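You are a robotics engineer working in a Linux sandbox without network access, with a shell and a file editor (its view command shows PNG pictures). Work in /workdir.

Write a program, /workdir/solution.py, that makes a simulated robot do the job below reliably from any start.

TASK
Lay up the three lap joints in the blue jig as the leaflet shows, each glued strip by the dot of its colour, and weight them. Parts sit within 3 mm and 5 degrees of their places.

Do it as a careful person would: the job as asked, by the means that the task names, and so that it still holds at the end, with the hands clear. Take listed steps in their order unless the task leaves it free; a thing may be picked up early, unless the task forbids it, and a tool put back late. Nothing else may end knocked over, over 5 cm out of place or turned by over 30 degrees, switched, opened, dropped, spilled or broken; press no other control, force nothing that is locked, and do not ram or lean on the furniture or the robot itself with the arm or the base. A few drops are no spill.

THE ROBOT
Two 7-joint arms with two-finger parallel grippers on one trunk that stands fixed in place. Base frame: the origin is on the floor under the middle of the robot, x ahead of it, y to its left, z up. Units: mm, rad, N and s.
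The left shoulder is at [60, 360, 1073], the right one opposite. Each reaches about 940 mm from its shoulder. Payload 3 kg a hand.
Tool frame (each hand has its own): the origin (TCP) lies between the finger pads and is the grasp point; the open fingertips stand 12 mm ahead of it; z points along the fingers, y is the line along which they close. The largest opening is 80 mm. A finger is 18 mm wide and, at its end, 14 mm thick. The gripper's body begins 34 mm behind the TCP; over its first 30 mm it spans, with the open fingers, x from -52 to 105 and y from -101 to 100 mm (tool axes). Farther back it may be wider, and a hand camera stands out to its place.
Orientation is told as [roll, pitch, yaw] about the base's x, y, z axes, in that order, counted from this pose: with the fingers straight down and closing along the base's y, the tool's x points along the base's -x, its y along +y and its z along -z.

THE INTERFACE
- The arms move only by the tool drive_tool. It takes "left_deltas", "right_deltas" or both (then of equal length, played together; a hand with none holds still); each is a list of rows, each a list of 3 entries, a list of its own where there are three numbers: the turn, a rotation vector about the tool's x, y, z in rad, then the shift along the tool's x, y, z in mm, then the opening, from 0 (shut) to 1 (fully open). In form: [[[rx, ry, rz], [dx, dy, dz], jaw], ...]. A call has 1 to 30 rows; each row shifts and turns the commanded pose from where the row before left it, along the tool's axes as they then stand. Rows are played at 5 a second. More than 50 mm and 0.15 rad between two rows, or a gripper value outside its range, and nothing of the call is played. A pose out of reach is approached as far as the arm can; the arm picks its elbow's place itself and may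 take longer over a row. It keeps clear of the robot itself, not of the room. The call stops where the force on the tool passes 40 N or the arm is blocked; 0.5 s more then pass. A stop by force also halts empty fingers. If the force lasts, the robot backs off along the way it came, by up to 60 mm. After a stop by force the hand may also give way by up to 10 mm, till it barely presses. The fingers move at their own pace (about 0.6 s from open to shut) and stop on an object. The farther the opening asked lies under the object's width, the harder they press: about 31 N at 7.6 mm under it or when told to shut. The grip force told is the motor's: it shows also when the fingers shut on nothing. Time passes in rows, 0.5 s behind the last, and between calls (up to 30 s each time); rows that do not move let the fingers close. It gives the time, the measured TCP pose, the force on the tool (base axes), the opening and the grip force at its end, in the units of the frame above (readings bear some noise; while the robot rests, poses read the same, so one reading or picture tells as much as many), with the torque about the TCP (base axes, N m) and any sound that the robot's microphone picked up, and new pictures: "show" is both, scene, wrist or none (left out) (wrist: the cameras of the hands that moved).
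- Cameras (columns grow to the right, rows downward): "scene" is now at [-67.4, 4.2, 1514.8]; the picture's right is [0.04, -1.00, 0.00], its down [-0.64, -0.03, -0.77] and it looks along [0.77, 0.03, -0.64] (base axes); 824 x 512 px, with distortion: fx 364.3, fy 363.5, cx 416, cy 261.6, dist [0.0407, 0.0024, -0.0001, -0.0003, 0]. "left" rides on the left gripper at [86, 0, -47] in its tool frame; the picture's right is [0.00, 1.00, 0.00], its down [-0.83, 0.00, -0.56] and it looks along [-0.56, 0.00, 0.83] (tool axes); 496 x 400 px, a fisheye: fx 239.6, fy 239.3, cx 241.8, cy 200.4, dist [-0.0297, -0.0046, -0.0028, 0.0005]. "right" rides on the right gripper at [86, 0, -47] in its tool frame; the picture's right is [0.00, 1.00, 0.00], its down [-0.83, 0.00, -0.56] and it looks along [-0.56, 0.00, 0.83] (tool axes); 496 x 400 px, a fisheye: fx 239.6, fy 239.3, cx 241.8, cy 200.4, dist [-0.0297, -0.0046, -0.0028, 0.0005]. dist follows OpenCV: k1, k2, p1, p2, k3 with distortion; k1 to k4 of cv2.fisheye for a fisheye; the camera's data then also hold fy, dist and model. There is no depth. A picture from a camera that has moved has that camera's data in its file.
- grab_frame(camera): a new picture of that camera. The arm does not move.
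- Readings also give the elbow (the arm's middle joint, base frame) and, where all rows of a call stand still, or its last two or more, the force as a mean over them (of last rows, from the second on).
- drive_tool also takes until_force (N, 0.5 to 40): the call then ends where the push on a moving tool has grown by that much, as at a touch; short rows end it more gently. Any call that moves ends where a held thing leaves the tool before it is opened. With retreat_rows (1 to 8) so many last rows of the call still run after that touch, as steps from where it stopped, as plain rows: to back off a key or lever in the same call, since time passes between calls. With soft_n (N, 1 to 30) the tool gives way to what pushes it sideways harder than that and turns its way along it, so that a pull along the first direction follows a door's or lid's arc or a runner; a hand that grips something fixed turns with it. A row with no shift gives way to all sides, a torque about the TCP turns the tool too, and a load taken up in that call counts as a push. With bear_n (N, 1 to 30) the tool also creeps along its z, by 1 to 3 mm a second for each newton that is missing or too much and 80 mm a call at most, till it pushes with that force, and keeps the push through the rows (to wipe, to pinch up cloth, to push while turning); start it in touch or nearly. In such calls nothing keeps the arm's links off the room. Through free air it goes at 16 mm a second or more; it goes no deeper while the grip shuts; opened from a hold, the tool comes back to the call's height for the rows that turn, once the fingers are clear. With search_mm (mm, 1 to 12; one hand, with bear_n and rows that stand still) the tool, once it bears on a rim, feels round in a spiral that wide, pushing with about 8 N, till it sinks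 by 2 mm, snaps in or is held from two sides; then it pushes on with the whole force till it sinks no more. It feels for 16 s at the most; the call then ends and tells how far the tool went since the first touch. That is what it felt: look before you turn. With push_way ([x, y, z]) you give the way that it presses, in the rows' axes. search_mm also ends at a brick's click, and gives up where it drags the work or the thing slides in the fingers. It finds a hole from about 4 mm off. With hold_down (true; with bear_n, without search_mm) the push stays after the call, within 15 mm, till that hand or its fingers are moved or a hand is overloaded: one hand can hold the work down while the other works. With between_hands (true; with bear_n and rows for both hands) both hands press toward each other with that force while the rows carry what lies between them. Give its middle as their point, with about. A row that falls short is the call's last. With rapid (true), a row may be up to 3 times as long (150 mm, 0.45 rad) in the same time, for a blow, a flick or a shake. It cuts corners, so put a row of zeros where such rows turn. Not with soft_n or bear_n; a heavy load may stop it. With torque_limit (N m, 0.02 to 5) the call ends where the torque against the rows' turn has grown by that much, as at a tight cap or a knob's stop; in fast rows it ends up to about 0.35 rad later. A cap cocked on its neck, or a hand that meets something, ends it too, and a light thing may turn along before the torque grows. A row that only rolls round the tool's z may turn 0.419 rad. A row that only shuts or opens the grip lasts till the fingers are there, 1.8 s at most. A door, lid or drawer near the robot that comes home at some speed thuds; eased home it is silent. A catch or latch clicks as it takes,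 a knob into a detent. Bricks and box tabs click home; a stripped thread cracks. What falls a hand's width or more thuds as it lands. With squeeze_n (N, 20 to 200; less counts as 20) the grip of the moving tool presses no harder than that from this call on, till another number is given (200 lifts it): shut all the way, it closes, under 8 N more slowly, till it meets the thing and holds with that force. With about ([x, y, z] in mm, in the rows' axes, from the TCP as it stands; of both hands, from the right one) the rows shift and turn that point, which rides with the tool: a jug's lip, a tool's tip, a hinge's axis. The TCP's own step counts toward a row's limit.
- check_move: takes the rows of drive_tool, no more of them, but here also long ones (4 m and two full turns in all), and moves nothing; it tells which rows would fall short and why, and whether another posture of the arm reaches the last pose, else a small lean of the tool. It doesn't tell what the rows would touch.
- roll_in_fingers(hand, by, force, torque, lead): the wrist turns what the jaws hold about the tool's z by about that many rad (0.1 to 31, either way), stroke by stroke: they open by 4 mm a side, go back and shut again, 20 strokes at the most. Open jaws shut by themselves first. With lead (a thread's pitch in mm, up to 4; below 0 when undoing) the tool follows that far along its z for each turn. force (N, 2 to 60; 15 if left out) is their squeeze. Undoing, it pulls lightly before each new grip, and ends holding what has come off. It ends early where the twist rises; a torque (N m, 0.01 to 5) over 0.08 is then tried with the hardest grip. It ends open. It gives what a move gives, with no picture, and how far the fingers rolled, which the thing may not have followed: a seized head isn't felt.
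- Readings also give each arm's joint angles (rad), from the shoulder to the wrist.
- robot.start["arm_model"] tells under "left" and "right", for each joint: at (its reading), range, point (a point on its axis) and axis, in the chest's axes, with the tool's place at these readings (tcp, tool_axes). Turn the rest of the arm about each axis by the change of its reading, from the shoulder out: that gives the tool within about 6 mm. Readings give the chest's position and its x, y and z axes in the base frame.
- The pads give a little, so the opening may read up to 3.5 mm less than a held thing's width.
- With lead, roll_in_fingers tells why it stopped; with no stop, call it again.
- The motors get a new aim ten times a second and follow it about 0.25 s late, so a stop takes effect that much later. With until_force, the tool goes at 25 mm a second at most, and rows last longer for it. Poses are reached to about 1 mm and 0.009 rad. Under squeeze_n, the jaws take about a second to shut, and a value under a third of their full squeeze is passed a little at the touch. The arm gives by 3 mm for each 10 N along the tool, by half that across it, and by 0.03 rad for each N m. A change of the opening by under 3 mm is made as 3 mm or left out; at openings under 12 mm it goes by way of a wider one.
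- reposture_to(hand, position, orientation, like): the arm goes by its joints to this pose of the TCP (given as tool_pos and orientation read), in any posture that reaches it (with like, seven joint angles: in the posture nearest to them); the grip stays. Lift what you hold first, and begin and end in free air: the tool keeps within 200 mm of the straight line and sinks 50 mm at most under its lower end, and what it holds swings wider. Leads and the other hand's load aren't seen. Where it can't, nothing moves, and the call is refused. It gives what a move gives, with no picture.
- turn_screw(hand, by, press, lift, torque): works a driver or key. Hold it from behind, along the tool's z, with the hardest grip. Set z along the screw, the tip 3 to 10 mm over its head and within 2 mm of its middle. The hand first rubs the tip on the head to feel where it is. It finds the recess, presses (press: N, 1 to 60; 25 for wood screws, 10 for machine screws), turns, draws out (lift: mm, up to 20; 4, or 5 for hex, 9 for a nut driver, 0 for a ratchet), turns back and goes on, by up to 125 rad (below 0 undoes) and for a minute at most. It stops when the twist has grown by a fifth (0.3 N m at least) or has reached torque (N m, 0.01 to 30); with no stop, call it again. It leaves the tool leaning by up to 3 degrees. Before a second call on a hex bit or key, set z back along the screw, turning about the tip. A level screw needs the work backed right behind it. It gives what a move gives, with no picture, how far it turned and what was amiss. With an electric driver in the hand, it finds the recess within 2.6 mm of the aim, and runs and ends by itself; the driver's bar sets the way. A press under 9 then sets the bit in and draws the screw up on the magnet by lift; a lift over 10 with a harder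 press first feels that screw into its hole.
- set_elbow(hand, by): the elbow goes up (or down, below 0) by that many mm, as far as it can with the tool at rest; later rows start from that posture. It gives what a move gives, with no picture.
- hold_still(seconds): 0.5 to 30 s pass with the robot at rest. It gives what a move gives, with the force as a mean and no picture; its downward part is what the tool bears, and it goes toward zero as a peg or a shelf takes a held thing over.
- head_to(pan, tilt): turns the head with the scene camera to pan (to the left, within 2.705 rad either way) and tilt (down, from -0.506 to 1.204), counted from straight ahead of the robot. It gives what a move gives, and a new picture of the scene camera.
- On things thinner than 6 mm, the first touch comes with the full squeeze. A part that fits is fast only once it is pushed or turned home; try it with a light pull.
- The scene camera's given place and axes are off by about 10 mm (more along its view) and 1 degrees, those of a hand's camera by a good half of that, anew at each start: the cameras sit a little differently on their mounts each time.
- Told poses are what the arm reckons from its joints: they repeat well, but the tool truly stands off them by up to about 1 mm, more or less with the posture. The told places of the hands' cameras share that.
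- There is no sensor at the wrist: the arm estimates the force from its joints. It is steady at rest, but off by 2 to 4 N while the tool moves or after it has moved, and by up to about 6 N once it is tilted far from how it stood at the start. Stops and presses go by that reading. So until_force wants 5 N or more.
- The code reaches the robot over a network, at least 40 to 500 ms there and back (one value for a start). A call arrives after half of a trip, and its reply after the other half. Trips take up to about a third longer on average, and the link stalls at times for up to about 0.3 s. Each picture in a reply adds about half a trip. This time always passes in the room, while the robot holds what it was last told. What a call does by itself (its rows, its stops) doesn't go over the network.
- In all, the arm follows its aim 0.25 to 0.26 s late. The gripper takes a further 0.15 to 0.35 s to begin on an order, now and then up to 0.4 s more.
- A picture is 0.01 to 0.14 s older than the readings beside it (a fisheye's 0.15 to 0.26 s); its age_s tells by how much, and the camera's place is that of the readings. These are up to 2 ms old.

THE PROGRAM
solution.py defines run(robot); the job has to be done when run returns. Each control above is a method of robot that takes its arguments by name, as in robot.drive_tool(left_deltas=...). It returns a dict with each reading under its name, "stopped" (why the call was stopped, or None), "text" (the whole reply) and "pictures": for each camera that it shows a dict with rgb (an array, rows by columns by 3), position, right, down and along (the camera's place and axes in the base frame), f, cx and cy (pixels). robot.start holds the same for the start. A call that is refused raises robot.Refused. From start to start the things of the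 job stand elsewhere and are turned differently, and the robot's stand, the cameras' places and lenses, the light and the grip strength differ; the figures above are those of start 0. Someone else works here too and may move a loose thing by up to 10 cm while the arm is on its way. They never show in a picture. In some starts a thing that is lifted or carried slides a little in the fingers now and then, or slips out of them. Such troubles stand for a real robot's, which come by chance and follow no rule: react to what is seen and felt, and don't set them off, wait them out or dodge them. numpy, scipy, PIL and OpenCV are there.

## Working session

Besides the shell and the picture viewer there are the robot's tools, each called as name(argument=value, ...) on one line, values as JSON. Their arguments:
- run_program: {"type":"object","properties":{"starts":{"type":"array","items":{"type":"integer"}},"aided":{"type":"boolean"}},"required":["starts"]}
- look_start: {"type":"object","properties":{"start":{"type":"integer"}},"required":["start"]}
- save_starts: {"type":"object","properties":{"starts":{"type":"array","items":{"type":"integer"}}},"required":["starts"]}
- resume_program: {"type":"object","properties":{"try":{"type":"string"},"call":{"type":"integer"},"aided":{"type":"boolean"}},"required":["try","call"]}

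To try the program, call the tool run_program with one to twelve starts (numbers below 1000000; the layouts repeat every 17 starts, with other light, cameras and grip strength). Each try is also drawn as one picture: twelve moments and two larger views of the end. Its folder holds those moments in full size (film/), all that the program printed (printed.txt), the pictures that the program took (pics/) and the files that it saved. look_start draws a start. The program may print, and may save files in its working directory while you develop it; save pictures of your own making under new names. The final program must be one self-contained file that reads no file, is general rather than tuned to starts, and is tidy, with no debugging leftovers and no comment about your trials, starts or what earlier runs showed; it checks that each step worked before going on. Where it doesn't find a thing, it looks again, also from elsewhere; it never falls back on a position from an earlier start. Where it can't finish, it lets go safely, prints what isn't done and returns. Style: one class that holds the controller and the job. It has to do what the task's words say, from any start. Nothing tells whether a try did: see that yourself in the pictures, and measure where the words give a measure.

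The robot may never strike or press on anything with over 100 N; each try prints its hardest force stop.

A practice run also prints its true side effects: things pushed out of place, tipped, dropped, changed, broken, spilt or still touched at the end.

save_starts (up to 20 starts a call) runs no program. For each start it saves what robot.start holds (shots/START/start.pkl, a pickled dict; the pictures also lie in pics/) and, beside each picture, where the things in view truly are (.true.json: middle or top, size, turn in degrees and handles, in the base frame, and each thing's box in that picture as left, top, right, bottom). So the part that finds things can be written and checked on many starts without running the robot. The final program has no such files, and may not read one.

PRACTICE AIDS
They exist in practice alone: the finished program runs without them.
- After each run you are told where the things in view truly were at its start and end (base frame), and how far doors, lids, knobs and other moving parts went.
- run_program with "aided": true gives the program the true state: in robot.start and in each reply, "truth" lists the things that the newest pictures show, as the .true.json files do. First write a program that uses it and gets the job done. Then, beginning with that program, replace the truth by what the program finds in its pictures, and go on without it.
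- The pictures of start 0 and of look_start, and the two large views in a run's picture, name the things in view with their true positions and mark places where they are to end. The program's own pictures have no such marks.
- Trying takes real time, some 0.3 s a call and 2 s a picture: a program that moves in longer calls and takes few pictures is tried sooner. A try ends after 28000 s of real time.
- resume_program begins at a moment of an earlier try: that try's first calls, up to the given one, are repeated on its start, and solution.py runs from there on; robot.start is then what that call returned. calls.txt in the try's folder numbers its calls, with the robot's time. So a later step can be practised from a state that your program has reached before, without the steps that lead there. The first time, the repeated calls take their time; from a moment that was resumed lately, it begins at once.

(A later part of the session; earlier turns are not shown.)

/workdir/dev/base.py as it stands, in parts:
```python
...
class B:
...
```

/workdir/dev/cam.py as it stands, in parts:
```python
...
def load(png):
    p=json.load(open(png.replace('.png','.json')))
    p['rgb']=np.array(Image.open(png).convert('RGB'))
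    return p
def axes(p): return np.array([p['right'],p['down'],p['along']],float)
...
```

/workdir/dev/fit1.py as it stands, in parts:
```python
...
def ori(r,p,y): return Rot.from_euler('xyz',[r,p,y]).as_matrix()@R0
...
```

```bash
cd /workdir; ls runs/006_start7/pics | head -8; python3 -c "
import sys,glob; sys.path.insert(0,'dev')
from cam import *
for f in sorted(glob.glob('runs/006_start7/pics/*.true.json')):
    d=json.load(open(f)); print(f[-20:],d['time_s'],[(t['name'][:8],t['centre'][:2],t['yaw']) for t in d['things'] if 'glued' in t['name']])
L=pickle.load(open('runs/006_start7/log.pkl','rb'))
for i,l in enumerate(L): print(i,l['tag'],[(t['name'][:8],t['centre'][:2],t['yaw']) for t in l['truth'] or [] if 'glued' in t['name']])
def sheet(ix,f,s=1,n=4):
    w,h=int(496*s),int(400*s)
    o=Image.new('RGB',(w*n,h*((len(ix)+n-1)//n)))
    for k,i in enumerate(ix): o.paste(Image.fromarray(L[i]['pic']['rgb']).rotate(180).resize((w,h),Image.LANCZOS),((k%n)*w,(k//n)*h))
    o.save(f)
sheet([0,2,6,14,16,17,18,19],'dev/a.png')
"
```

```text
000_left.json
000_left.png
000_right.json
000_right.png
000_scene.json
000_scene.png
006_left.json
006_left.png
0 pre [('glued al', [767.0, 233.0], -98.0), ('glued co', [668.0, 367.0], -98.0), ('glued la', [725.0, 359.0], -98.0)]
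1 grip [('glued al', [767.0, 233.0], -98.0), ('glued co', [668.0, 367.0], -98.0), ('glued la', [725.0, 359.0], -98.0)]
2 lift [('glued al', [767.0, 233.0], -98.0), ('glued co', [668.0, 367.0], -98.0), ('glued la', [725.0, 359.0], -98.0)]
3 late [('glued al', [767.0, 233.0], -98.0), ('glued co', [668.0, 367.0], -98.0), ('glued la', [725.0, 359.0], -98.0)]
4 pre [('glued al', [767.0, 233.0], -98.0), ('glued co', [668.0, 367.0], -98.0), ('glued la', [725.0, 359.0], -98.0)]
5 grip [('glued al', [768.0, 233.0], -98.0), ('glued co', [669.0, 367.0], -98.0), ('glued la', [726.0, 360.0], -98.0)]
6 lift [('glued al', [768.0, 233.0], -98.0), ('glued co', [669.0, 367.0], -98.0), ('glued la', [726.0, 360.0], -98.0)]
7 late [('glued al', [768.0, 233.0], -98.0), ('glued co', [669.0, 367.0], -98.0), ('glued la', [726.0, 360.0], -98.0)]
8 pre [('glued al', [766.0, 232.0], -97.0), ('glued co', [667.0, 367.0], -98.0), ('glued la', [725.0, 359.0], -98.0)]
9 grip [('glued al', [767.0, 232.0], -97.0), ('glued co', [668.0, 367.0], -98.0), ('glued la', [725.0, 359.0], -98.0)]
10 lift [('glued al', [767.0, 232.0], -97.0), ('glued co', [668.0, 367.0], -98.0), ('glued la', [725.0, 359.0], -98.0)]
11 late [('glued al', [767.0, 232.0], -97.0), ('glued co', [668.0, 367.0], -98.0), ('glued la', [725.0, 359.0], -98.0)]
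12 pre [('glued al', [766.0, 232.0], -97.0), ('glued co', [667.0, 367.0], -98.0), ('glued la', [725.0, 359.0], -98.0)]
13 grip [('glued al', [771.0, 232.0], -96.0), ('glued co', [670.0, 366.0], -98.0), ('glued la', [728.0, 358.0], -98.0)]
14 lift [('glued al', [771.0, 232.0], -96.0), ('glued co', [670.0, 366.0], -98.0), ('glued la', [728.0, 358.0], -98.0)]
15 late [('glued al', [771.0, 232.0], -96.0), ('glued co', [670.0, 366.0], -98.0), ('glued la', [728.0, 358.0], -98.0)]
16 wpre [('glued al', [771.0, 232.0], -96.0), ('glued co', [670.0, 366.0], -98.0), ('glued la', [728.0, 358.0], -98.0)]
17 wgrip [('glued al', [771.0, 232.0], -96.0), ('glued co', [670.0, 366.0], -98.0), ('glued la', [728.0, 358.0], -98.0)]
18 wlift [('glued al', [771.0, 232.0], -96.0), ('glued co', [670.0, 366.0], -98.0), ('glued la', [728.0, 358.0], -98.0)]
19 wlift [('glued al', [771.0, 232.0], -96.0), ('glued co', [670.0, 366.0], -98.0), ('glued la', [728.0, 358.0], -98.0)]
```

View /workdir/dev/a.png

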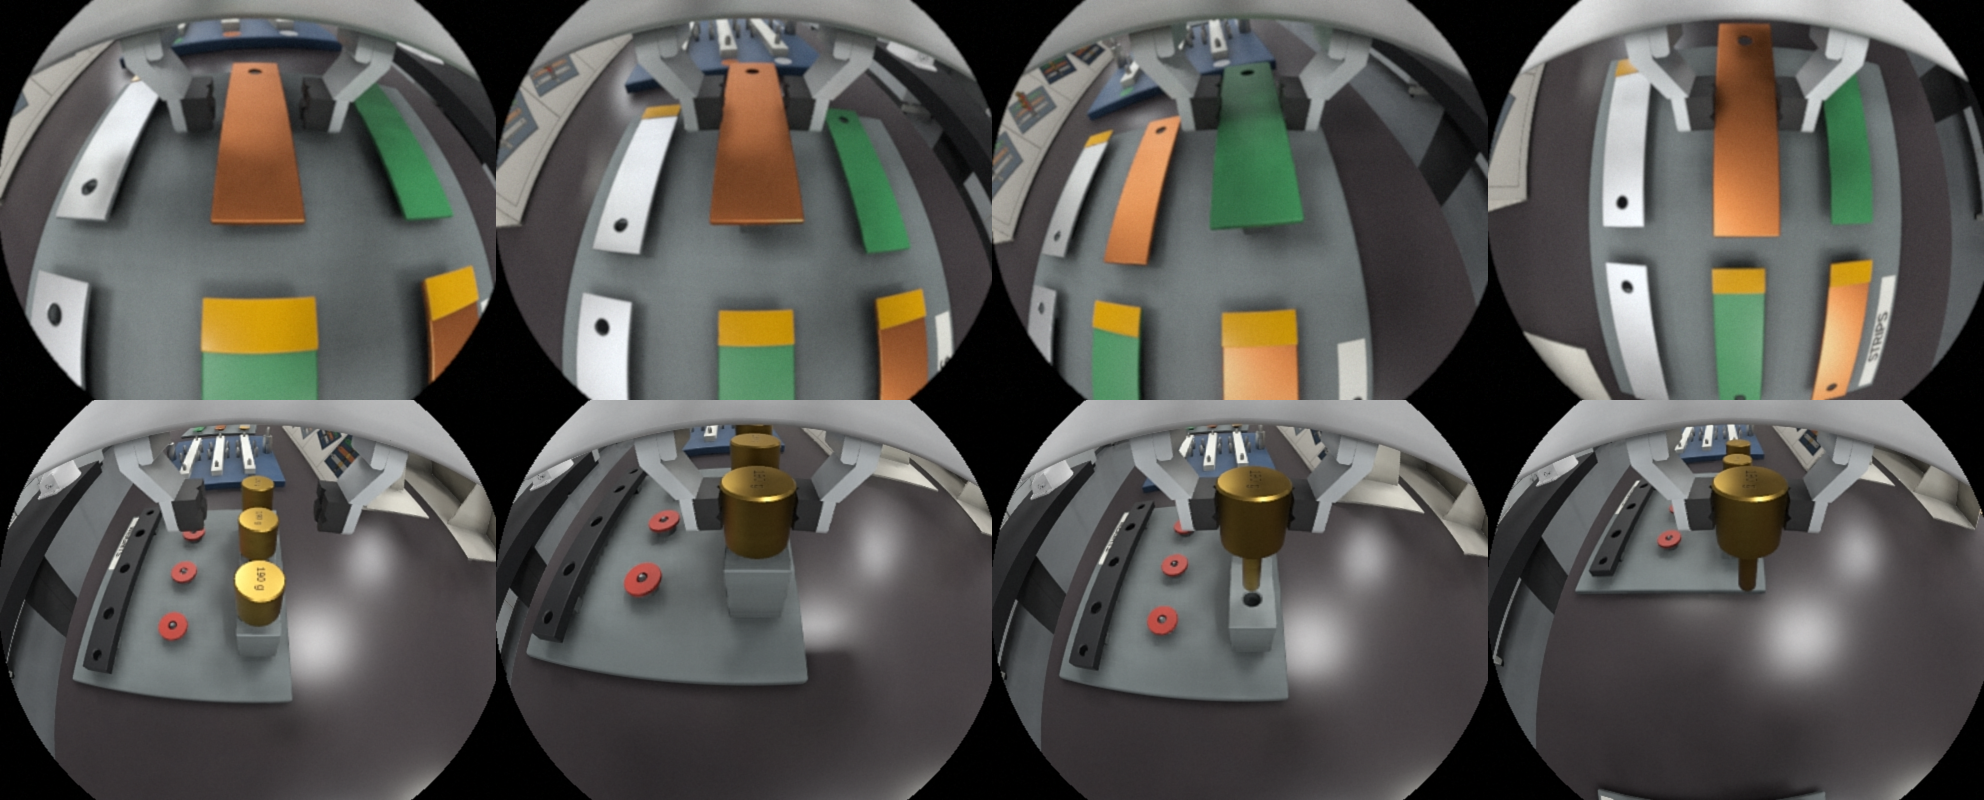

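```bash
cd /workdir; python3 -c "
import sys; sys.path.insert(0,'dev')
from fit1 import *
for h in ('left','right'):
    A=[];B=[]
    for l in L:
        if l['hand']!=h: continue
        R=ori(*l['ori']); A.append(R.T@(np.array(l['pic']['position'])-l['pos'])); B.append(Rot.from_matrix(R.T@axes(l['pic']).T).as_euler('xyz'))
    print(h,np.mean(A,0).round(2),np.std(A,0).round(2),np.mean(B,0).round(4),np.std(B,0).round(4))
"
cat dev/base.py > solution.py; cat >> solution.py <<'EOF'
def run(robot):
    b=B(robot); log=[]
    import io,contextlib
    def shot(h,tag):
        r=b.last=robot.drive_tool(**{h+'_deltas':[[[0,0,0],[0,0,0],1]]*2},show='wrist')
        log.append(dict(tag=tag,hand=h,pos=r[h+'_tool_pos'],ori=r[h+'_orientation'],q=r[h+'_joint angles'],w=r[h+'_width'],pic=r['pictures'][h],truth=r.get('truth')))
    def R(y,pt=0,r=0): return Rot.from_euler('z',y).as_matrix()@ori(r,pt,0)
    def go(h,p,Q):
        with contextlib.redirect_stdout(io.StringIO()): b.go(h,p,Q)
    go('right',[430,-480,1130],ori()); go('left',[430,480,1130],ori())
    r=robot.head_to(pan=0,tilt=.7); log.append(dict(tag='scene',hand='scene',pic=r['pictures']['scene'],truth=r['truth']))
    J=np.array([t for t in r['truth'] if t['name']=='bonding jig'][0]['centre']); J[2]=0
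    for h,s in (('left',1),('right',-1)):
        S=np.array([60,360*s,0.]); az=np.arctan2(*(J-S)[1::-1])
        def clamp(p,lim):
            d=(p-S)*[1,1,0]; n=np.linalg.norm(d); return p-d/n*max(0,n-lim)
        p=clamp(J+[-20,s*290,1000],760); go(h,p,R(0,.1)); shot(h,'survey')
        for dy,pt,back,z in ((0,0,20,1000),(-1.6,.3,0,965),(0,-.4,90,960),(1.3,0,20,975)):
            y=az+s*dy; p=clamp(J-back*np.array([np.cos(y),np.sin(y),0])+[0,0,z],740)
            go(h,p,R(y,pt)); shot(h,'jig')
        go(h,[430,480*s,1130],ori())
    c=robot.check_move(left_deltas=[[[0,0,0],[-300,-300,200],1],[[0,0,0],[-100,-300,0],1]])
    print({k:v for k,v in c.items() if k!='truth'})
    c=robot.check_move(left_deltas=[[[0,0,0],[-200,-200,200],1],[[0,0,1],[0,0,0],1]])
    print({k:v for k,v in c.items() if k!='truth'})
    pickle.dump(log,open('log.pkl','wb'))
EOF
```

```text
left [ 8.596e+01  5.000e-02 -4.757e+01] [0.38 0.34 0.13] [-0.5968  0.      1.5702] [0.0008 0.0011 0.0006]
right [ 86.     0.22 -47.36] [0.23 0.25 0.18] [-5.9730e-01  9.0000e-04  1.5703e+00] [0.0008 0.0007 0.0008]
```

run_program(starts=[2,3,4,5,6,10,12,13,15,18], aided=true)

```text
start 2: the program ran to its end; ended at 49 s after 27 calls; force stops 0; side effects: none; picture: runs/007_start2/film.png
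truly, at the start (base frame, mm): bonding jig middle [704.0, -164.0, 864.0], turned -172.0 degrees; glued aluminium strip middle [763.0, 86.0, 847.0], turned -92.0 degrees; spacer disc middle [699.0, -373.0, 847.0], turned -83.0 degrees; plain aluminium strip middle [766.0, 206.0, 847.0], turned -92.0 degrees; plunger weight middle [765.0, -364.0, 873.0], turned -83.0 degrees; glued copper strip middle [651.0, 209.0, 847.0], turned -92.0 degrees; spacer disc middle [706.0, -427.0, 847.0], turned -83.0 degrees; plain copper strip middle [705.0, 88.0, 847.0], turned -92.0 degrees; plunger weight middle [772.0, -419.0, 873.0], turned -83.0 degrees; glued laminate strip middle [709.0, 207.0, 847.0], turned -92.0 degrees; spacer disc middle [713.0, -482.0, 847.0], turned -83.0 degrees; plain laminate strip middle [647.0, 89.0, 847.0], turned -92.0 degrees; plunger weight middle [779.0, -474.0, 873.0], turned -83.0 degrees; guide bar middle [647.0, -435.0, 851.0], turned -83.0 degrees; parts board middle [702.0, -428.0, 853.0], turned -83.0 degrees
truly, at the end (base frame, mm): bonding jig middle [704.0, -164.0, 864.0], turned -172.0 degrees; glued aluminium strip middle [763.0, 86.0, 847.0], turned -92.0 degrees; spacer disc middle [699.0, -373.0, 847.0], turned -83.0 degrees; plain aluminium strip middle [766.0, 206.0, 847.0], turned -92.0 degrees; plunger weight middle [765.0, -364.0, 873.0], turned -83.0 degrees; glued copper strip middle [651.0, 209.0, 847.0], turned -92.0 degrees; spacer disc middle [706.0, -427.0, 847.0], turned -83.0 degrees; plain copper strip middle [705.0, 88.0, 847.0], turned -92.0 degrees; plunger weight middle [772.0, -419.0, 873.0], turned -83.0 degrees; glued laminate strip middle [709.0, 207.0, 847.0], turned -92.0 degrees; spacer disc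 middle [713.0, -482.0, 847.0], turned -83.0 degrees; plain laminate strip middle [647.0, 89.0, 847.0], turned -92.0 degrees; plunger weight middle [779.0, -474.0, 873.0], turned -83.0 degrees; guide bar middle [647.0, -435.0, 851.0], turned -83.0 degrees; parts board middle [702.0, -428.0, 853.0], turned -83.0 degrees; small dumbbell middle [675.0, -749.0, 875.0], turned -90.0 degrees
{'stopped': None, 'text': 'left hand would fall short: row 2 (row 2: the arm is stretched; short by 137.0 mm and 0.0 rad; no clear posture reaches the last pose from here)', 'left hand would fall short': 'row 2 (row 2: the arm is stretched; short by 137.0 mm and 0.0 rad; no clear posture reaches the last pose from here)', 'pictures': {}}
{'stopped': None, 'text': 'every row is in reach', 'every row is in reach': '', 'pictures': {}}

start 3: the program ran to its end; ended at 63 s after 27 calls; force stops 0; side effects: none; picture: runs/007_start3/film.png
truly, at the start (base frame, mm): bonding jig middle [710.0, -150.0, 864.0], turned -90.0 degrees; glued aluminium strip middle [764.0, 78.0, 847.0], turned -94.0 degrees; spacer disc middle [739.0, -409.0, 847.0], turned -102.0 degrees; plain aluminium strip middle [772.0, 198.0, 847.0], turned -94.0 degrees; plunger weight middle [804.0, -423.0, 873.0], turned -102.0 degrees; glued copper strip middle [656.0, 205.0, 847.0], turned -94.0 degrees; spacer disc middle [727.0, -463.0, 847.0], turned -102.0 degrees; plain copper strip middle [706.0, 82.0, 847.0], turned -94.0 degrees; plunger weight middle [792.0, -477.0, 873.0], turned -102.0 degrees; glued laminate strip middle [714.0, 202.0, 847.0], turned -94.0 degrees; spacer disc middle [716.0, -517.0, 847.0], turned -102.0 degrees; plain laminate strip middle [648.0, 86.0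, 847.0], turned -94.0 degrees; plunger weight middle [780.0, -531.0, 873.0], turned -102.0 degrees; guide bar middle [669.0, -450.0, 851.0], turned -102.0 degrees; parts board middle [704.0, 142.0, 838.0], turned -94.0 degrees; parts board middle [724.0, -462.0, 853.0], turned -102.0 degrees
truly, at the end (base frame, mm): bonding jig middle [710.0, -150.0, 864.0], turned -90.0 degrees; glued aluminium strip middle [764.0, 78.0, 847.0], turned -94.0 degrees; spacer disc middle [739.0, -409.0, 847.0], turned -102.0 degrees; plain aluminium strip middle [772.0, 198.0, 847.0], turned -94.0 degrees; plunger weight middle [804.0, -423.0, 873.0], turned -102.0 degrees; glued copper strip middle [656.0, 205.0, 847.0], turned -94.0 degrees; spacer disc middle [727.0, -463.0, 847.0], turned -102.0 degrees; plain copper strip middle [706.0, 82.0, 847.0], turned -94.0 degrees; plunger weight middle [792.0, -477.0, 873.0], turned -102.0 degrees; glued laminate strip middle [714.0, 202.0, 847.0], turned -94.0 degrees; spacer disc middle [716.0, -517.0, 847.0], turned -102.0 degrees; plain laminate strip middle [648.0, 86.0, 847.0], turned -94.0 degrees; plunger weight middle [780.0, -531.0, 873.0], turned -102.0 degrees; guide bar middle [669.0, -450.0, 851.0], turned -102.0 degrees; parts board middle [724.0, -462.0, 853.0], turned -102.0 degrees; small dumbbell middle [675.0, -749.0, 875.0], turned -90.0 degrees
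{'stopped': None, 'text': 'left hand would fall short: row 2 (row 2: the arm is stretched; short by 142.0 mm and 0.0 rad; no clear posture reaches the last pose from here)', 'left hand would fall short': 'row 2 (row 2: the arm is stretched; short by 142.0 mm and 0.0 rad; no clear posture reaches the last pose from here)', 'pictures': {}}
{'stopped': None, 'text': 'every row is in reach', 'every row is in reach': '', 'pictures': {}}

start 4: the program ran to its end; ended at 52 s after 27 calls; force stops 0; side effects: none; picture: runs/007_start4/film.png
truly, at the start (base frame, mm): bonding jig middle [760.0, -100.0, 864.0], turned -90.0 degrees; glued aluminium strip middle [786.0, 119.0, 847.0], turned -88.0 degrees; spacer disc middle [765.0, -310.0, 847.0], turned -90.0 degrees; plain aluminium strip middle [782.0, 239.0, 847.0], turned -88.0 degrees; plunger weight middle [831.0, -310.0, 873.0], turned -90.0 degrees; glued copper strip middle [667.0, 235.0, 847.0], turned -88.0 degrees; spacer disc middle [764.0, -365.0, 847.0], turned -90.0 degrees; plain copper strip middle [728.0, 117.0, 847.0], turned -88.0 degrees; plunger weight middle [830.0, -365.0, 873.0], turned -90.0 degrees; glued laminate strip middle [724.0, 237.0, 847.0], turned -88.0 degrees; spacer disc middle [764.0, -420.0, 847.0], turned -90.0 degrees; plain laminate strip middle [670.0, 115.0, 847.0], turned -88.0 degrees; plunger weight middle [830.0, -420.0, 873.0], turned -90.0 degrees; guide bar middle [704.0, -365.0, 851.0], turned -90.0 degrees; parts board middle [720.0, 177.0, 838.0], turned -88.0 degrees
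truly, at the end (base frame, mm): bonding jig middle [760.0, -100.0, 864.0], turned -90.0 degrees; glued aluminium strip middle [786.0, 119.0, 847.0], turned -88.0 degrees; spacer disc middle [765.0, -310.0, 847.0], turned -90.0 degrees; plain aluminium strip middle [782.0, 239.0, 847.0], turned -88.0 degrees; plunger weight middle [831.0, -310.0, 873.0], turned -90.0 degrees; glued copper strip middle [667.0, 235.0, 847.0], turned -88.0 degrees; spacer disc middle [764.0, -365.0, 847.0], turned -90.0 degrees; plain copper strip middle [728.0, 117.0, 847.0], turned -88.0 degrees; plunger weight middle [830.0, -365.0, 873.0], turned -90.0 degrees; glued laminate strip middle [724.0, 237.0, 847.0], turned -88.0 degrees; spacer disc middle [764.0, -420.0, 847.0], turned -90.0 degrees; plain laminate strip middle [670.0, 115.0, 847.0], turned -88.0 degrees; plunger weight middle [830.0, -420.0, 873.0], turned -90.0 degrees; guide bar middle [704.0, -365.0, 851.0], turned -90.0 degrees; small dumbbell middle [725.0, -699.0, 875.0], turned -90.0 degrees
{'stopped': None, 'text': 'left hand would fall short: row 2 (row 2: the arm is stretched; short by 137.0 mm and 0.0 rad; no clear posture reaches the last pose from here)', 'left hand would fall short': 'row 2 (row 2: the arm is stretched; short by 137.0 mm and 0.0 rad; no clear posture reaches the last pose from here)', 'pictures': {}}
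{'stopped': None, 'text': 'every row is in reach', 'every row is in reach': '', 'pictures': {}}

start 5: the program ran to its end; ended at 52 s after 27 calls; force stops 0; side effects: none; picture: runs/007_start5/film.png
truly, at the start (base frame, mm): bonding jig middle [760.0, 50.0, 864.0], turned -90.0 degrees; glued aluminium strip middle [803.0, 268.0, 847.0], turned -87.0 degrees; spacer disc middle [763.0, -143.0, 847.0], turned -91.0 degrees; plain aluminium strip middle [796.0, 388.0, 847.0], turned -87.0 degrees; plunger weight middle [829.0, -145.0, 873.0], turned -91.0 degrees; glued copper strip middle [680.0, 381.0, 847.0], turned -87.0 degrees; spacer disc middle [762.0, -198.0, 847.0], turned -91.0 degrees; plain copper strip middle [745.0, 265.0, 847.0], turned -87.0 degrees; plunger weight middle [828.0, -200.0, 873.0], turned -91.0 degrees; glued laminate strip middle [738.0, 385.0, 847.0], turned -87.0 degrees; spacer disc middle [761.0, -253.0, 847.0], turned -91.0 degrees; plain laminate strip middle [687.0, 261.0, 847.0], turned -87.0 degrees; plunger weight middle [826.0, -255.0, 873.0], turned -91.0 degrees; guide bar middle [702.0, -197.0, 851.0], turned -91.0 degrees; parts board middle [736.0, 324.0, 838.0], turned -87.0 degrees; parts board middle [758.0, -198.0, 853.0], turned -91.0 degrees
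truly, at the end (base frame, mm): bonding jig middle [760.0, 50.0, 864.0], turned -90.0 degrees; glued aluminium strip middle [803.0, 268.0, 847.0], turned -87.0 degrees; spacer disc middle [763.0, -143.0, 847.0], turned -91.0 degrees; plain aluminium strip middle [796.0, 388.0, 847.0], turned -87.0 degrees; plunger weight middle [829.0, -145.0, 873.0], turned -91.0 degrees; glued copper strip middle [680.0, 381.0, 847.0], turned -87.0 degrees; spacer disc middle [762.0, -198.0, 847.0], turned -91.0 degrees; plain copper strip middle [745.0, 265.0, 847.0], turned -87.0 degrees; plunger weight middle [828.0, -200.0, 873.0], turned -91.0 degrees; glued laminate strip middle [738.0, 385.0, 847.0], turned -87.0 degrees; spacer disc middle [761.0, -253.0, 847.0], turned -91.0 degrees; plain laminate strip middle [687.0, 261.0, 847.0], turned -87.0 degrees; plunger weight middle [826.0, -255.0, 873.0], turned -91.0 degrees; guide bar middle [702.0, -197.0, 851.0], turned -91.0 degrees; small dumbbell middle [725.0, -549.0, 875.0], turned -90.0 degrees; small dumbbell middle [725.0, -603.0, 875.0], turned -90.0 degrees
truly, parts that move: second island drawer slides from 0 (shut) to 360 (open) mm: 0 at the start, 0 to 0 on the way, 0 at the end
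{'stopped': None, 'text': 'left hand would fall short: row 2 (row 2: the arm is stretched; short by 140.0 mm and 0.0 rad; no clear posture reaches the last pose from here)', 'left hand would fall short': 'row 2 (row 2: the arm is stretched; short by 140.0 mm and 0.0 rad; no clear posture reaches the last pose from here)', 'pictures': {}}
{'stopped': None, 'text': 'every row is in reach', 'every row is in reach': '', 'pictures': {}}

start 6: the program ran to its end; ended at 50 s after 27 calls; force stops 0; side effects: none; picture: runs/007_start6/film.png
truly, at the start (base frame, mm): bonding jig middle [710.0, -50.0, 864.0], turned -90.0 degrees; glued aluminium strip middle [743.0, 158.0, 847.0], turned -106.0 degrees; spacer disc middle [684.0, -306.0, 847.0], turned -89.0 degrees; plain aluminium strip middle [775.0, 273.0, 847.0], turned -106.0 degrees; plunger weight middle [750.0, -306.0, 873.0], turned -89.0 degrees; glued copper strip middle [664.0, 305.0, 847.0], turned -106.0 degrees; spacer disc middle [684.0, -361.0, 847.0], turned -89.0 degrees; plain copper strip middle [687.0, 174.0, 847.0], turned -106.0 degrees; plunger weight middle [750.0, -361.0, 873.0], turned -89.0 degrees; glued laminate strip middle [720.0, 289.0, 847.0], turned -106.0 degrees; spacer disc middle [685.0, -416.0, 847.0], turned -89.0 degrees; plain laminate strip middle [631.0, 189.0, 847.0], turned -106.0 degrees; plunger weight middle [751.0, -416.0, 873.0], turned -89.0 degrees; guide bar middle [624.0, -362.0, 851.0], turned -89.0 degrees; parts board middle [680.0, -361.0, 853.0], turned -89.0 degrees; parts board middle [697.0, 233.0, 838.0], turned -106.0 degrees
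truly, at the end (base frame, mm): bonding jig middle [710.0, -50.0, 864.0], turned -90.0 degrees; glued aluminium strip middle [743.0, 158.0, 847.0], turned -106.0 degrees; spacer disc middle [684.0, -306.0, 847.0], turned -89.0 degrees; plain aluminium strip middle [775.0, 273.0, 847.0], turned -106.0 degrees; plunger weight middle [750.0, -306.0, 873.0], turned -89.0 degrees; glued copper strip middle [664.0, 305.0, 847.0], turned -106.0 degrees; spacer disc middle [684.0, -361.0, 847.0], turned -89.0 degrees; plain copper strip middle [687.0, 174.0, 847.0], turned -106.0 degrees; plunger weight middle [750.0, -361.0, 873.0], turned -89.0 degrees; glued laminate strip middle [720.0, 289.0, 847.0], turned -106.0 degrees; spacer disc middle [685.0, -416.0, 847.0], turned -89.0 degrees; plain laminate strip middle [631.0, 189.0, 847.0], turned -106.0 degrees; plunger weight middle [751.0, -416.0, 873.0], turned -89.0 degrees; guide bar middle [624.0, -362.0, 851.0], turned -89.0 degrees; small dumbbell middle [675.0, -649.0, 875.0], turned -90.0 degrees; parts board middle [680.0, -361.0, 853.0], turned -89.0 degrees
{'stopped': None, 'text': 'left hand would fall short: row 2 (row 2: the arm is stretched; short by 142.0 mm and 0.0 rad; no clear posture reaches the last pose from here)', 'left hand would fall short': 'row 2 (row 2: the arm is stretched; short by 142.0 mm and 0.0 rad; no clear posture reaches the last pose from here)', 'pictures': {}}
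{'stopped': None, 'text': 'every row is in reach', 'every row is in reach': '', 'pictures': {}}

start 10: the program ran to its end; ended at 54 s after 27 calls; force stops 0; side effects: none; picture: runs/007_start10/film.png
truly, at the start (base frame, mm): bonding jig middle [760.0, 50.0, 864.0], turned -90.0 degrees; glued aluminium strip middle [820.0, 298.0, 847.0], turned -94.0 degrees; spacer disc middle [746.0, -182.0, 847.0], turned -69.0 degrees; plain aluminium strip middle [828.0, 417.0, 847.0], turned -94.0 degrees; plunger weight middle [808.0, -158.0, 873.0], turned -69.0 degrees; glued copper strip middle [713.0, 426.0, 847.0], turned -94.0 degrees; spacer disc middle [766.0, -233.0, 847.0], turned -69.0 degrees; plain copper strip middle [762.0, 302.0, 847.0], turned -94.0 degrees; plunger weight middle [827.0, -210.0, 873.0], turned -69.0 degrees; glued laminate strip middle [771.0, 422.0, 847.0], turned -94.0 degrees; spacer disc middle [785.0, -285.0, 847.0], turned -69.0 degrees; plain laminate strip middle [704.0, 306.0, 847.0], turned -94.0 degrees; plunger weight middle [847.0, -261.0, 873.0], turned -69.0 degrees; guide bar middle [710.0, -255.0, 851.0], turned -69.0 degrees; parts board middle [760.0, 362.0, 838.0], turned -94.0 degrees; parts board middle [762.0, -235.0, 853.0], turned -69.0 degrees
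truly, at the end (base frame, mm): bonding jig middle [760.0, 50.0, 864.0], turned -90.0 degrees; glued aluminium strip middle [820.0, 298.0, 847.0], turned -94.0 degrees; spacer disc middle [746.0, -182.0, 847.0], turned -69.0 degrees; plain aluminium strip middle [828.0, 417.0, 847.0], turned -94.0 degrees; plunger weight middle [808.0, -158.0, 873.0], turned -69.0 degrees; glued copper strip middle [713.0, 426.0, 847.0], turned -94.0 degrees; spacer disc middle [766.0, -233.0, 847.0], turned -69.0 degrees; plain copper strip middle [762.0, 302.0, 847.0], turned -94.0 degrees; plunger weight middle [827.0, -210.0, 873.0], turned -69.0 degrees; glued laminate strip middle [771.0, 422.0, 847.0], turned -94.0 degrees; spacer disc middle [785.0, -285.0, 847.0], turned -69.0 degrees; plain laminate strip middle [704.0, 306.0, 847.0], turned -94.0 degrees; plunger weight middle [847.0, -261.0, 873.0], turned -69.0 degrees; guide bar middle [710.0, -255.0, 851.0], turned -69.0 degrees; small dumbbell middle [725.0, -549.0, 875.0], turned -90.0 degrees; small dumbbell middle [725.0, -603.0, 875.0], turned -90.0 degrees
{'stopped': None, 'text': 'left hand would fall short: row 2 (row 2: the arm is stretched; short by 140.0 mm and 0.0 rad; no clear posture reaches the last pose from here)', 'left hand would fall short': 'row 2 (row 2: the arm is stretched; short by 140.0 mm and 0.0 rad; no clear posture reaches the last pose from here)', 'pictures': {}}
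{'stopped': None, 'text': 'every row is in reach', 'every row is in reach': '', 'pictures': {}}

start 12: the program ran to its end; ended at 53 s after 27 calls; force stops 0; side effects: none; picture: runs/007_start12/film.png
truly, at the start (base frame, mm): bonding jig middle [760.0, 0.0, 864.0], turned -90.0 degrees; glued aluminium strip middle [841.0, 219.0, 847.0], turned -88.0 degrees; spacer disc middle [750.0, -253.0, 847.0], turned -92.0 degrees; plain aluminium strip middle [837.0, 338.0, 847.0], turned -88.0 degrees; plunger weight middle [816.0, -255.0, 873.0], turned -92.0 degrees; glued copper strip middle [721.0, 335.0, 847.0], turned -88.0 degrees; spacer disc middle [748.0, -308.0, 847.0], turned -92.0 degrees; plain copper strip middle [783.0, 217.0, 847.0], turned -88.0 degrees; plunger weight middle [814.0, -310.0, 873.0], turned -92.0 degrees; glued laminate strip middle [779.0, 337.0, 847.0], turned -88.0 degrees; spacer disc middle [747.0, -363.0, 847.0], turned -92.0 degrees; plain laminate strip middle [725.0, 215.0, 847.0], turned -88.0 degrees; plunger weight middle [813.0, -365.0, 873.0], turned -92.0 degrees; guide bar middle [688.0, -306.0, 851.0], turned -92.0 degrees; parts board middle [775.0, 277.0, 838.0], turned -88.0 degrees; parts board middle [744.0, -308.0, 853.0], turned -92.0 degrees
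truly, at the end (base frame, mm): bonding jig middle [760.0, 0.0, 864.0], turned -90.0 degrees; glued aluminium strip middle [841.0, 219.0, 847.0], turned -88.0 degrees; spacer disc middle [750.0, -253.0, 847.0], turned -92.0 degrees; plain aluminium strip middle [837.0, 338.0, 847.0], turned -88.0 degrees; plunger weight middle [816.0, -255.0, 873.0], turned -92.0 degrees; glued copper strip middle [721.0, 335.0, 847.0], turned -88.0 degrees; spacer disc middle [748.0, -308.0, 847.0], turned -92.0 degrees; plain copper strip middle [783.0, 217.0, 847.0], turned -88.0 degrees; plunger weight middle [814.0, -310.0, 873.0], turned -92.0 degrees; glued laminate strip middle [779.0, 337.0, 847.0], turned -88.0 degrees; spacer disc middle [747.0, -363.0, 847.0], turned -92.0 degrees; plain laminate strip middle [725.0, 215.0, 847.0], turned -88.0 degrees; plunger weight middle [813.0, -365.0, 873.0], turned -92.0 degrees; guide bar middle [688.0, -306.0, 851.0], turned -92.0 degrees; small dumbbell middle [725.0, -599.0, 875.0], turned -90.0 degrees; small dumbbell middle [725.0, -653.0, 875.0], turned -90.0 degrees
truly, parts that move: second island drawer slides from 0 (shut) to 360 (open) mm: 0 at the start, 0 to 0 on the way, 0 at the end
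{'stopped': None, 'text': 'left hand would fall short: row 2 (row 2: the arm is stretched; short by 141.0 mm and 0.0 rad; no clear posture reaches the last pose from here)', 'left hand would fall short': 'row 2 (row 2: the arm is stretched; short by 141.0 mm and 0.0 rad; no clear posture reaches the last pose from here)', 'pictures': {}}
{'stopped': None, 'text': 'every row is in reach', 'every row is in reach': '', 'pictures': {}}

start 13: the program ran to its end; ended at 51 s after 27 calls; force stops 0; side effects: none; picture: runs/007_start13/film.png
truly, at the start (base frame, mm): bonding jig middle [760.0, 0.0, 864.0], turned -90.0 degrees; glued aluminium strip middle [829.0, 232.0, 847.0], turned -88.0 degrees; spacer disc middle [800.0, -236.0, 847.0], turned -95.0 degrees; plain aluminium strip middle [825.0, 352.0, 847.0], turned -88.0 degrees; plunger weight middle [866.0, -242.0, 873.0], turned -95.0 degrees; glued copper strip middle [709.0, 349.0, 847.0], turned -88.0 degrees; spacer disc middle [795.0, -290.0, 847.0], turned -95.0 degrees; plain copper strip middle [771.0, 230.0, 847.0], turned -88.0 degrees; plunger weight middle [860.0, -296.0, 873.0], turned -95.0 degrees; glued laminate strip middle [767.0, 350.0, 847.0], turned -88.0 degrees; spacer disc middle [790.0, -345.0, 847.0], turned -95.0 degrees; plain laminate strip middle [713.0, 229.0, 847.0], turned -88.0 degrees; plunger weight middle [855.0, -351.0, 873.0], turned -95.0 degrees; guide bar middle [735.0, -285.0, 851.0], turned -95.0 degrees; parts board middle [763.0, 290.0, 838.0], turned -88.0 degrees
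truly, at the end (base frame, mm): bonding jig middle [760.0, 0.0, 864.0], turned -90.0 degrees; glued aluminium strip middle [829.0, 232.0, 847.0], turned -88.0 degrees; spacer disc middle [800.0, -236.0, 847.0], turned -95.0 degrees; plain aluminium strip middle [825.0, 352.0, 847.0], turned -88.0 degrees; plunger weight middle [866.0, -242.0, 873.0], turned -95.0 degrees; glued copper strip middle [709.0, 349.0, 847.0], turned -88.0 degrees; spacer disc middle [795.0, -290.0, 847.0], turned -95.0 degrees; plain copper strip middle [771.0, 230.0, 847.0], turned -88.0 degrees; plunger weight middle [860.0, -296.0, 873.0], turned -95.0 degrees; glued laminate strip middle [767.0, 350.0, 847.0], turned -88.0 degrees; spacer disc middle [790.0, -345.0, 847.0], turned -95.0 degrees; plain laminate strip middle [713.0, 229.0, 847.0], turned -88.0 degrees; plunger weight middle [855.0, -351.0, 873.0], turned -95.0 degrees; guide bar middle [735.0, -285.0, 851.0], turned -95.0 degrees; small dumbbell middle [725.0, -599.0, 875.0], turned -90.0 degrees; small dumbbell middle [725.0, -653.0, 875.0], turned -90.0 degrees
truly, parts that move: second island drawer slides from 0 (shut) to 360 (open) mm: 0 at the start, 0 to 0 on the way, 0 at the end
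{'stopped': None, 'text': 'left hand would fall short: row 2 (row 2: the arm is stretched; short by 140.0 mm and 0.0 rad; no clear posture reaches the last pose from here)', 'left hand would fall short': 'row 2 (row 2: the arm is stretched; short by 140.0 mm and 0.0 rad; no clear posture reaches the last pose from here)', 'pictures': {}}
{'stopped': None, 'text': 'every row is in reach', 'every row is in reach': '', 'pictures': {}}

start 15: the program ran to its end; ended at 50 s after 27 calls; force stops 0; side effects: none; picture: runs/007_start15/film.png
truly, at the start (base frame, mm): bonding jig middle [710.0, -100.0, 864.0], turned -90.0 degrees; glued aluminium strip middle [746.0, 105.0, 847.0], turned -94.0 degrees; spacer disc middle [708.0, -344.0, 847.0], turned -72.0 degrees; plain aluminium strip middle [753.0, 225.0, 847.0], turned -94.0 degrees; plunger weight middle [771.0, -324.0, 873.0], turned -72.0 degrees; glued copper strip middle [638.0, 232.0, 847.0], turned -94.0 degrees; spacer disc middle [724.0, -397.0, 847.0], turned -72.0 degrees; plain copper strip middle [688.0, 109.0, 847.0], turned -94.0 degrees; plunger weight middle [787.0, -377.0, 873.0], turned -72.0 degrees; glued laminate strip middle [695.0, 228.0, 847.0], turned -94.0 degrees; spacer disc middle [741.0, -449.0, 847.0], turned -72.0 degrees; plain laminate strip middle [630.0, 112.0, 847.0], turned -94.0 degrees; plunger weight middle [804.0, -429.0, 873.0], turned -72.0 degrees; guide bar middle [667.0, -415.0, 851.0], turned -72.0 degrees; parts board middle [686.0, 169.0, 838.0], turned -94.0 degrees; parts board middle [720.0, -398.0, 853.0], turned -72.0 degrees
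truly, at the end (base frame, mm): bonding jig middle [710.0, -100.0, 864.0], turned -90.0 degrees; glued aluminium strip middle [746.0, 105.0, 847.0], turned -94.0 degrees; spacer disc middle [708.0, -344.0, 847.0], turned -72.0 degrees; plain aluminium strip middle [753.0, 225.0, 847.0], turned -94.0 degrees; plunger weight middle [771.0, -324.0, 873.0], turned -72.0 degrees; glued copper strip middle [638.0, 232.0, 847.0], turned -94.0 degrees; spacer disc middle [724.0, -397.0, 847.0], turned -72.0 degrees; plain copper strip middle [688.0, 109.0, 847.0], turned -94.0 degrees; plunger weight middle [787.0, -377.0, 873.0], turned -72.0 degrees; glued laminate strip middle [695.0, 228.0, 847.0], turned -94.0 degrees; spacer disc middle [741.0, -449.0, 847.0], turned -72.0 degrees; plain laminate strip middle [630.0, 112.0, 847.0], turned -94.0 degrees; plunger weight middle [804.0, -429.0, 873.0], turned -72.0 degrees; guide bar middle [667.0, -415.0, 851.0], turned -72.0 degrees; small dumbbell middle [675.0, -699.0, 875.0], turned -90.0 degrees; parts board middle [720.0, -398.0, 853.0], turned -72.0 degrees
{'stopped': None, 'text': 'left hand would fall short: row 2 (row 2: the arm is stretched; short by 139.0 mm and 0.0 rad; no clear posture reaches the last pose from here)', 'left hand would fall short': 'row 2 (row 2: the arm is stretched; short by 139.0 mm and 0.0 rad; no clear posture reaches the last pose from here)', 'pictures': {}}
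{'stopped': None, 'text': 'every row is in reach', 'every row is in reach': '', 'pictures': {}}

start 18: the program ran to its end; ended at 54 s after 27 calls; force stops 0; side effects: none; picture: runs/007_start18/film.png
truly, at the start (base frame, mm): bonding jig middle [710.0, 0.0, 864.0], turned -90.0 degrees; glued aluminium strip middle [771.0, 260.0, 847.0], turned -82.0 degrees; spacer disc middle [737.0, -214.0, 847.0], turned -91.0 degrees; plain aluminium strip middle [754.0, 379.0, 847.0], turned -82.0 degrees; plunger weight middle [803.0, -215.0, 873.0], turned -91.0 degrees; glued copper strip middle [640.0, 363.0, 847.0], turned -82.0 degrees; spacer disc middle [736.0, -269.0, 847.0], turned -91.0 degrees; plain copper strip middle [714.0, 252.0, 847.0], turned -82.0 degrees; plunger weight middle [802.0, -270.0, 873.0], turned -91.0 degrees; glued laminate strip middle [697.0, 371.0, 847.0], turned -82.0 degrees; spacer disc middle [735.0, -324.0, 847.0], turned -91.0 degrees; plain laminate strip middle [656.0, 244.0, 847.0], turned -82.0 degrees; plunger weight middle [801.0, -325.0, 873.0], turned -91.0 degrees; guide bar middle [676.0, -268.0, 851.0], turned -91.0 degrees; parts board middle [732.0, -269.0, 853.0], turned -91.0 degrees; parts board middle [699.0, 311.0, 838.0], turned -82.0 degrees
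truly, at the end (base frame, mm): bonding jig middle [710.0, 0.0, 864.0], turned -90.0 degrees; glued aluminium strip middle [771.0, 260.0, 847.0], turned -82.0 degrees; spacer disc middle [737.0, -214.0, 847.0], turned -91.0 degrees; plain aluminium strip middle [754.0, 379.0, 847.0], turned -82.0 degrees; plunger weight middle [803.0, -215.0, 873.0], turned -91.0 degrees; glued copper strip middle [640.0, 363.0, 847.0], turned -82.0 degrees; spacer disc middle [736.0, -269.0, 847.0], turned -91.0 degrees; plain copper strip middle [714.0, 252.0, 847.0], turned -82.0 degrees; plunger weight middle [802.0, -270.0, 873.0], turned -91.0 degrees; glued laminate strip middle [697.0, 371.0, 847.0], turned -82.0 degrees; spacer disc middle [735.0, -324.0, 847.0], turned -91.0 degrees; plain laminate strip middle [656.0, 244.0, 847.0], turned -82.0 degrees; plunger weight middle [801.0, -325.0, 873.0], turned -91.0 degrees; guide bar middle [676.0, -268.0, 851.0], turned -91.0 degrees; small dumbbell middle [675.0, -599.0, 875.0], turned -90.0 degrees; small dumbbell middle [675.0, -653.0, 875.0], turned -90.0 degrees
{'stopped': None, 'text': 'left hand would fall short: row 2 (row 2: the arm is stretched; short by 140.0 mm and 0.0 rad; no clear posture reaches the last pose from here)', 'left hand would fall short': 'row 2 (row 2: the arm is stretched; short by 140.0 mm and 0.0 rad; no clear posture reaches the last pose from here)', 'pictures': {}}
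{'stopped': None, 'text': 'every row is in reach', 'every row is in reach': '', 'pictures': {}}
```

```bash
cd /workdir; python3 -c "
import sys,glob; sys.path.insert(0,'dev')
from cam import *
S=[2,3,4,5,6,10,12,13,15,18]
o=Image.new('RGB',(400*5,323*4))
for k,s in enumerate(S):
    L=pickle.load(open(f'runs/007_start{s}/log.pkl','rb'))
    for j,i in enumerate((1,6)): o.paste(Image.fromarray(L[i]['pic']['rgb']).rotate(180).resize((400,323),Image.LANCZOS),((k%5)*400,(k//5+2*j)*323))
o.save('dev/a.png')
"
```

```text
(no output)
```

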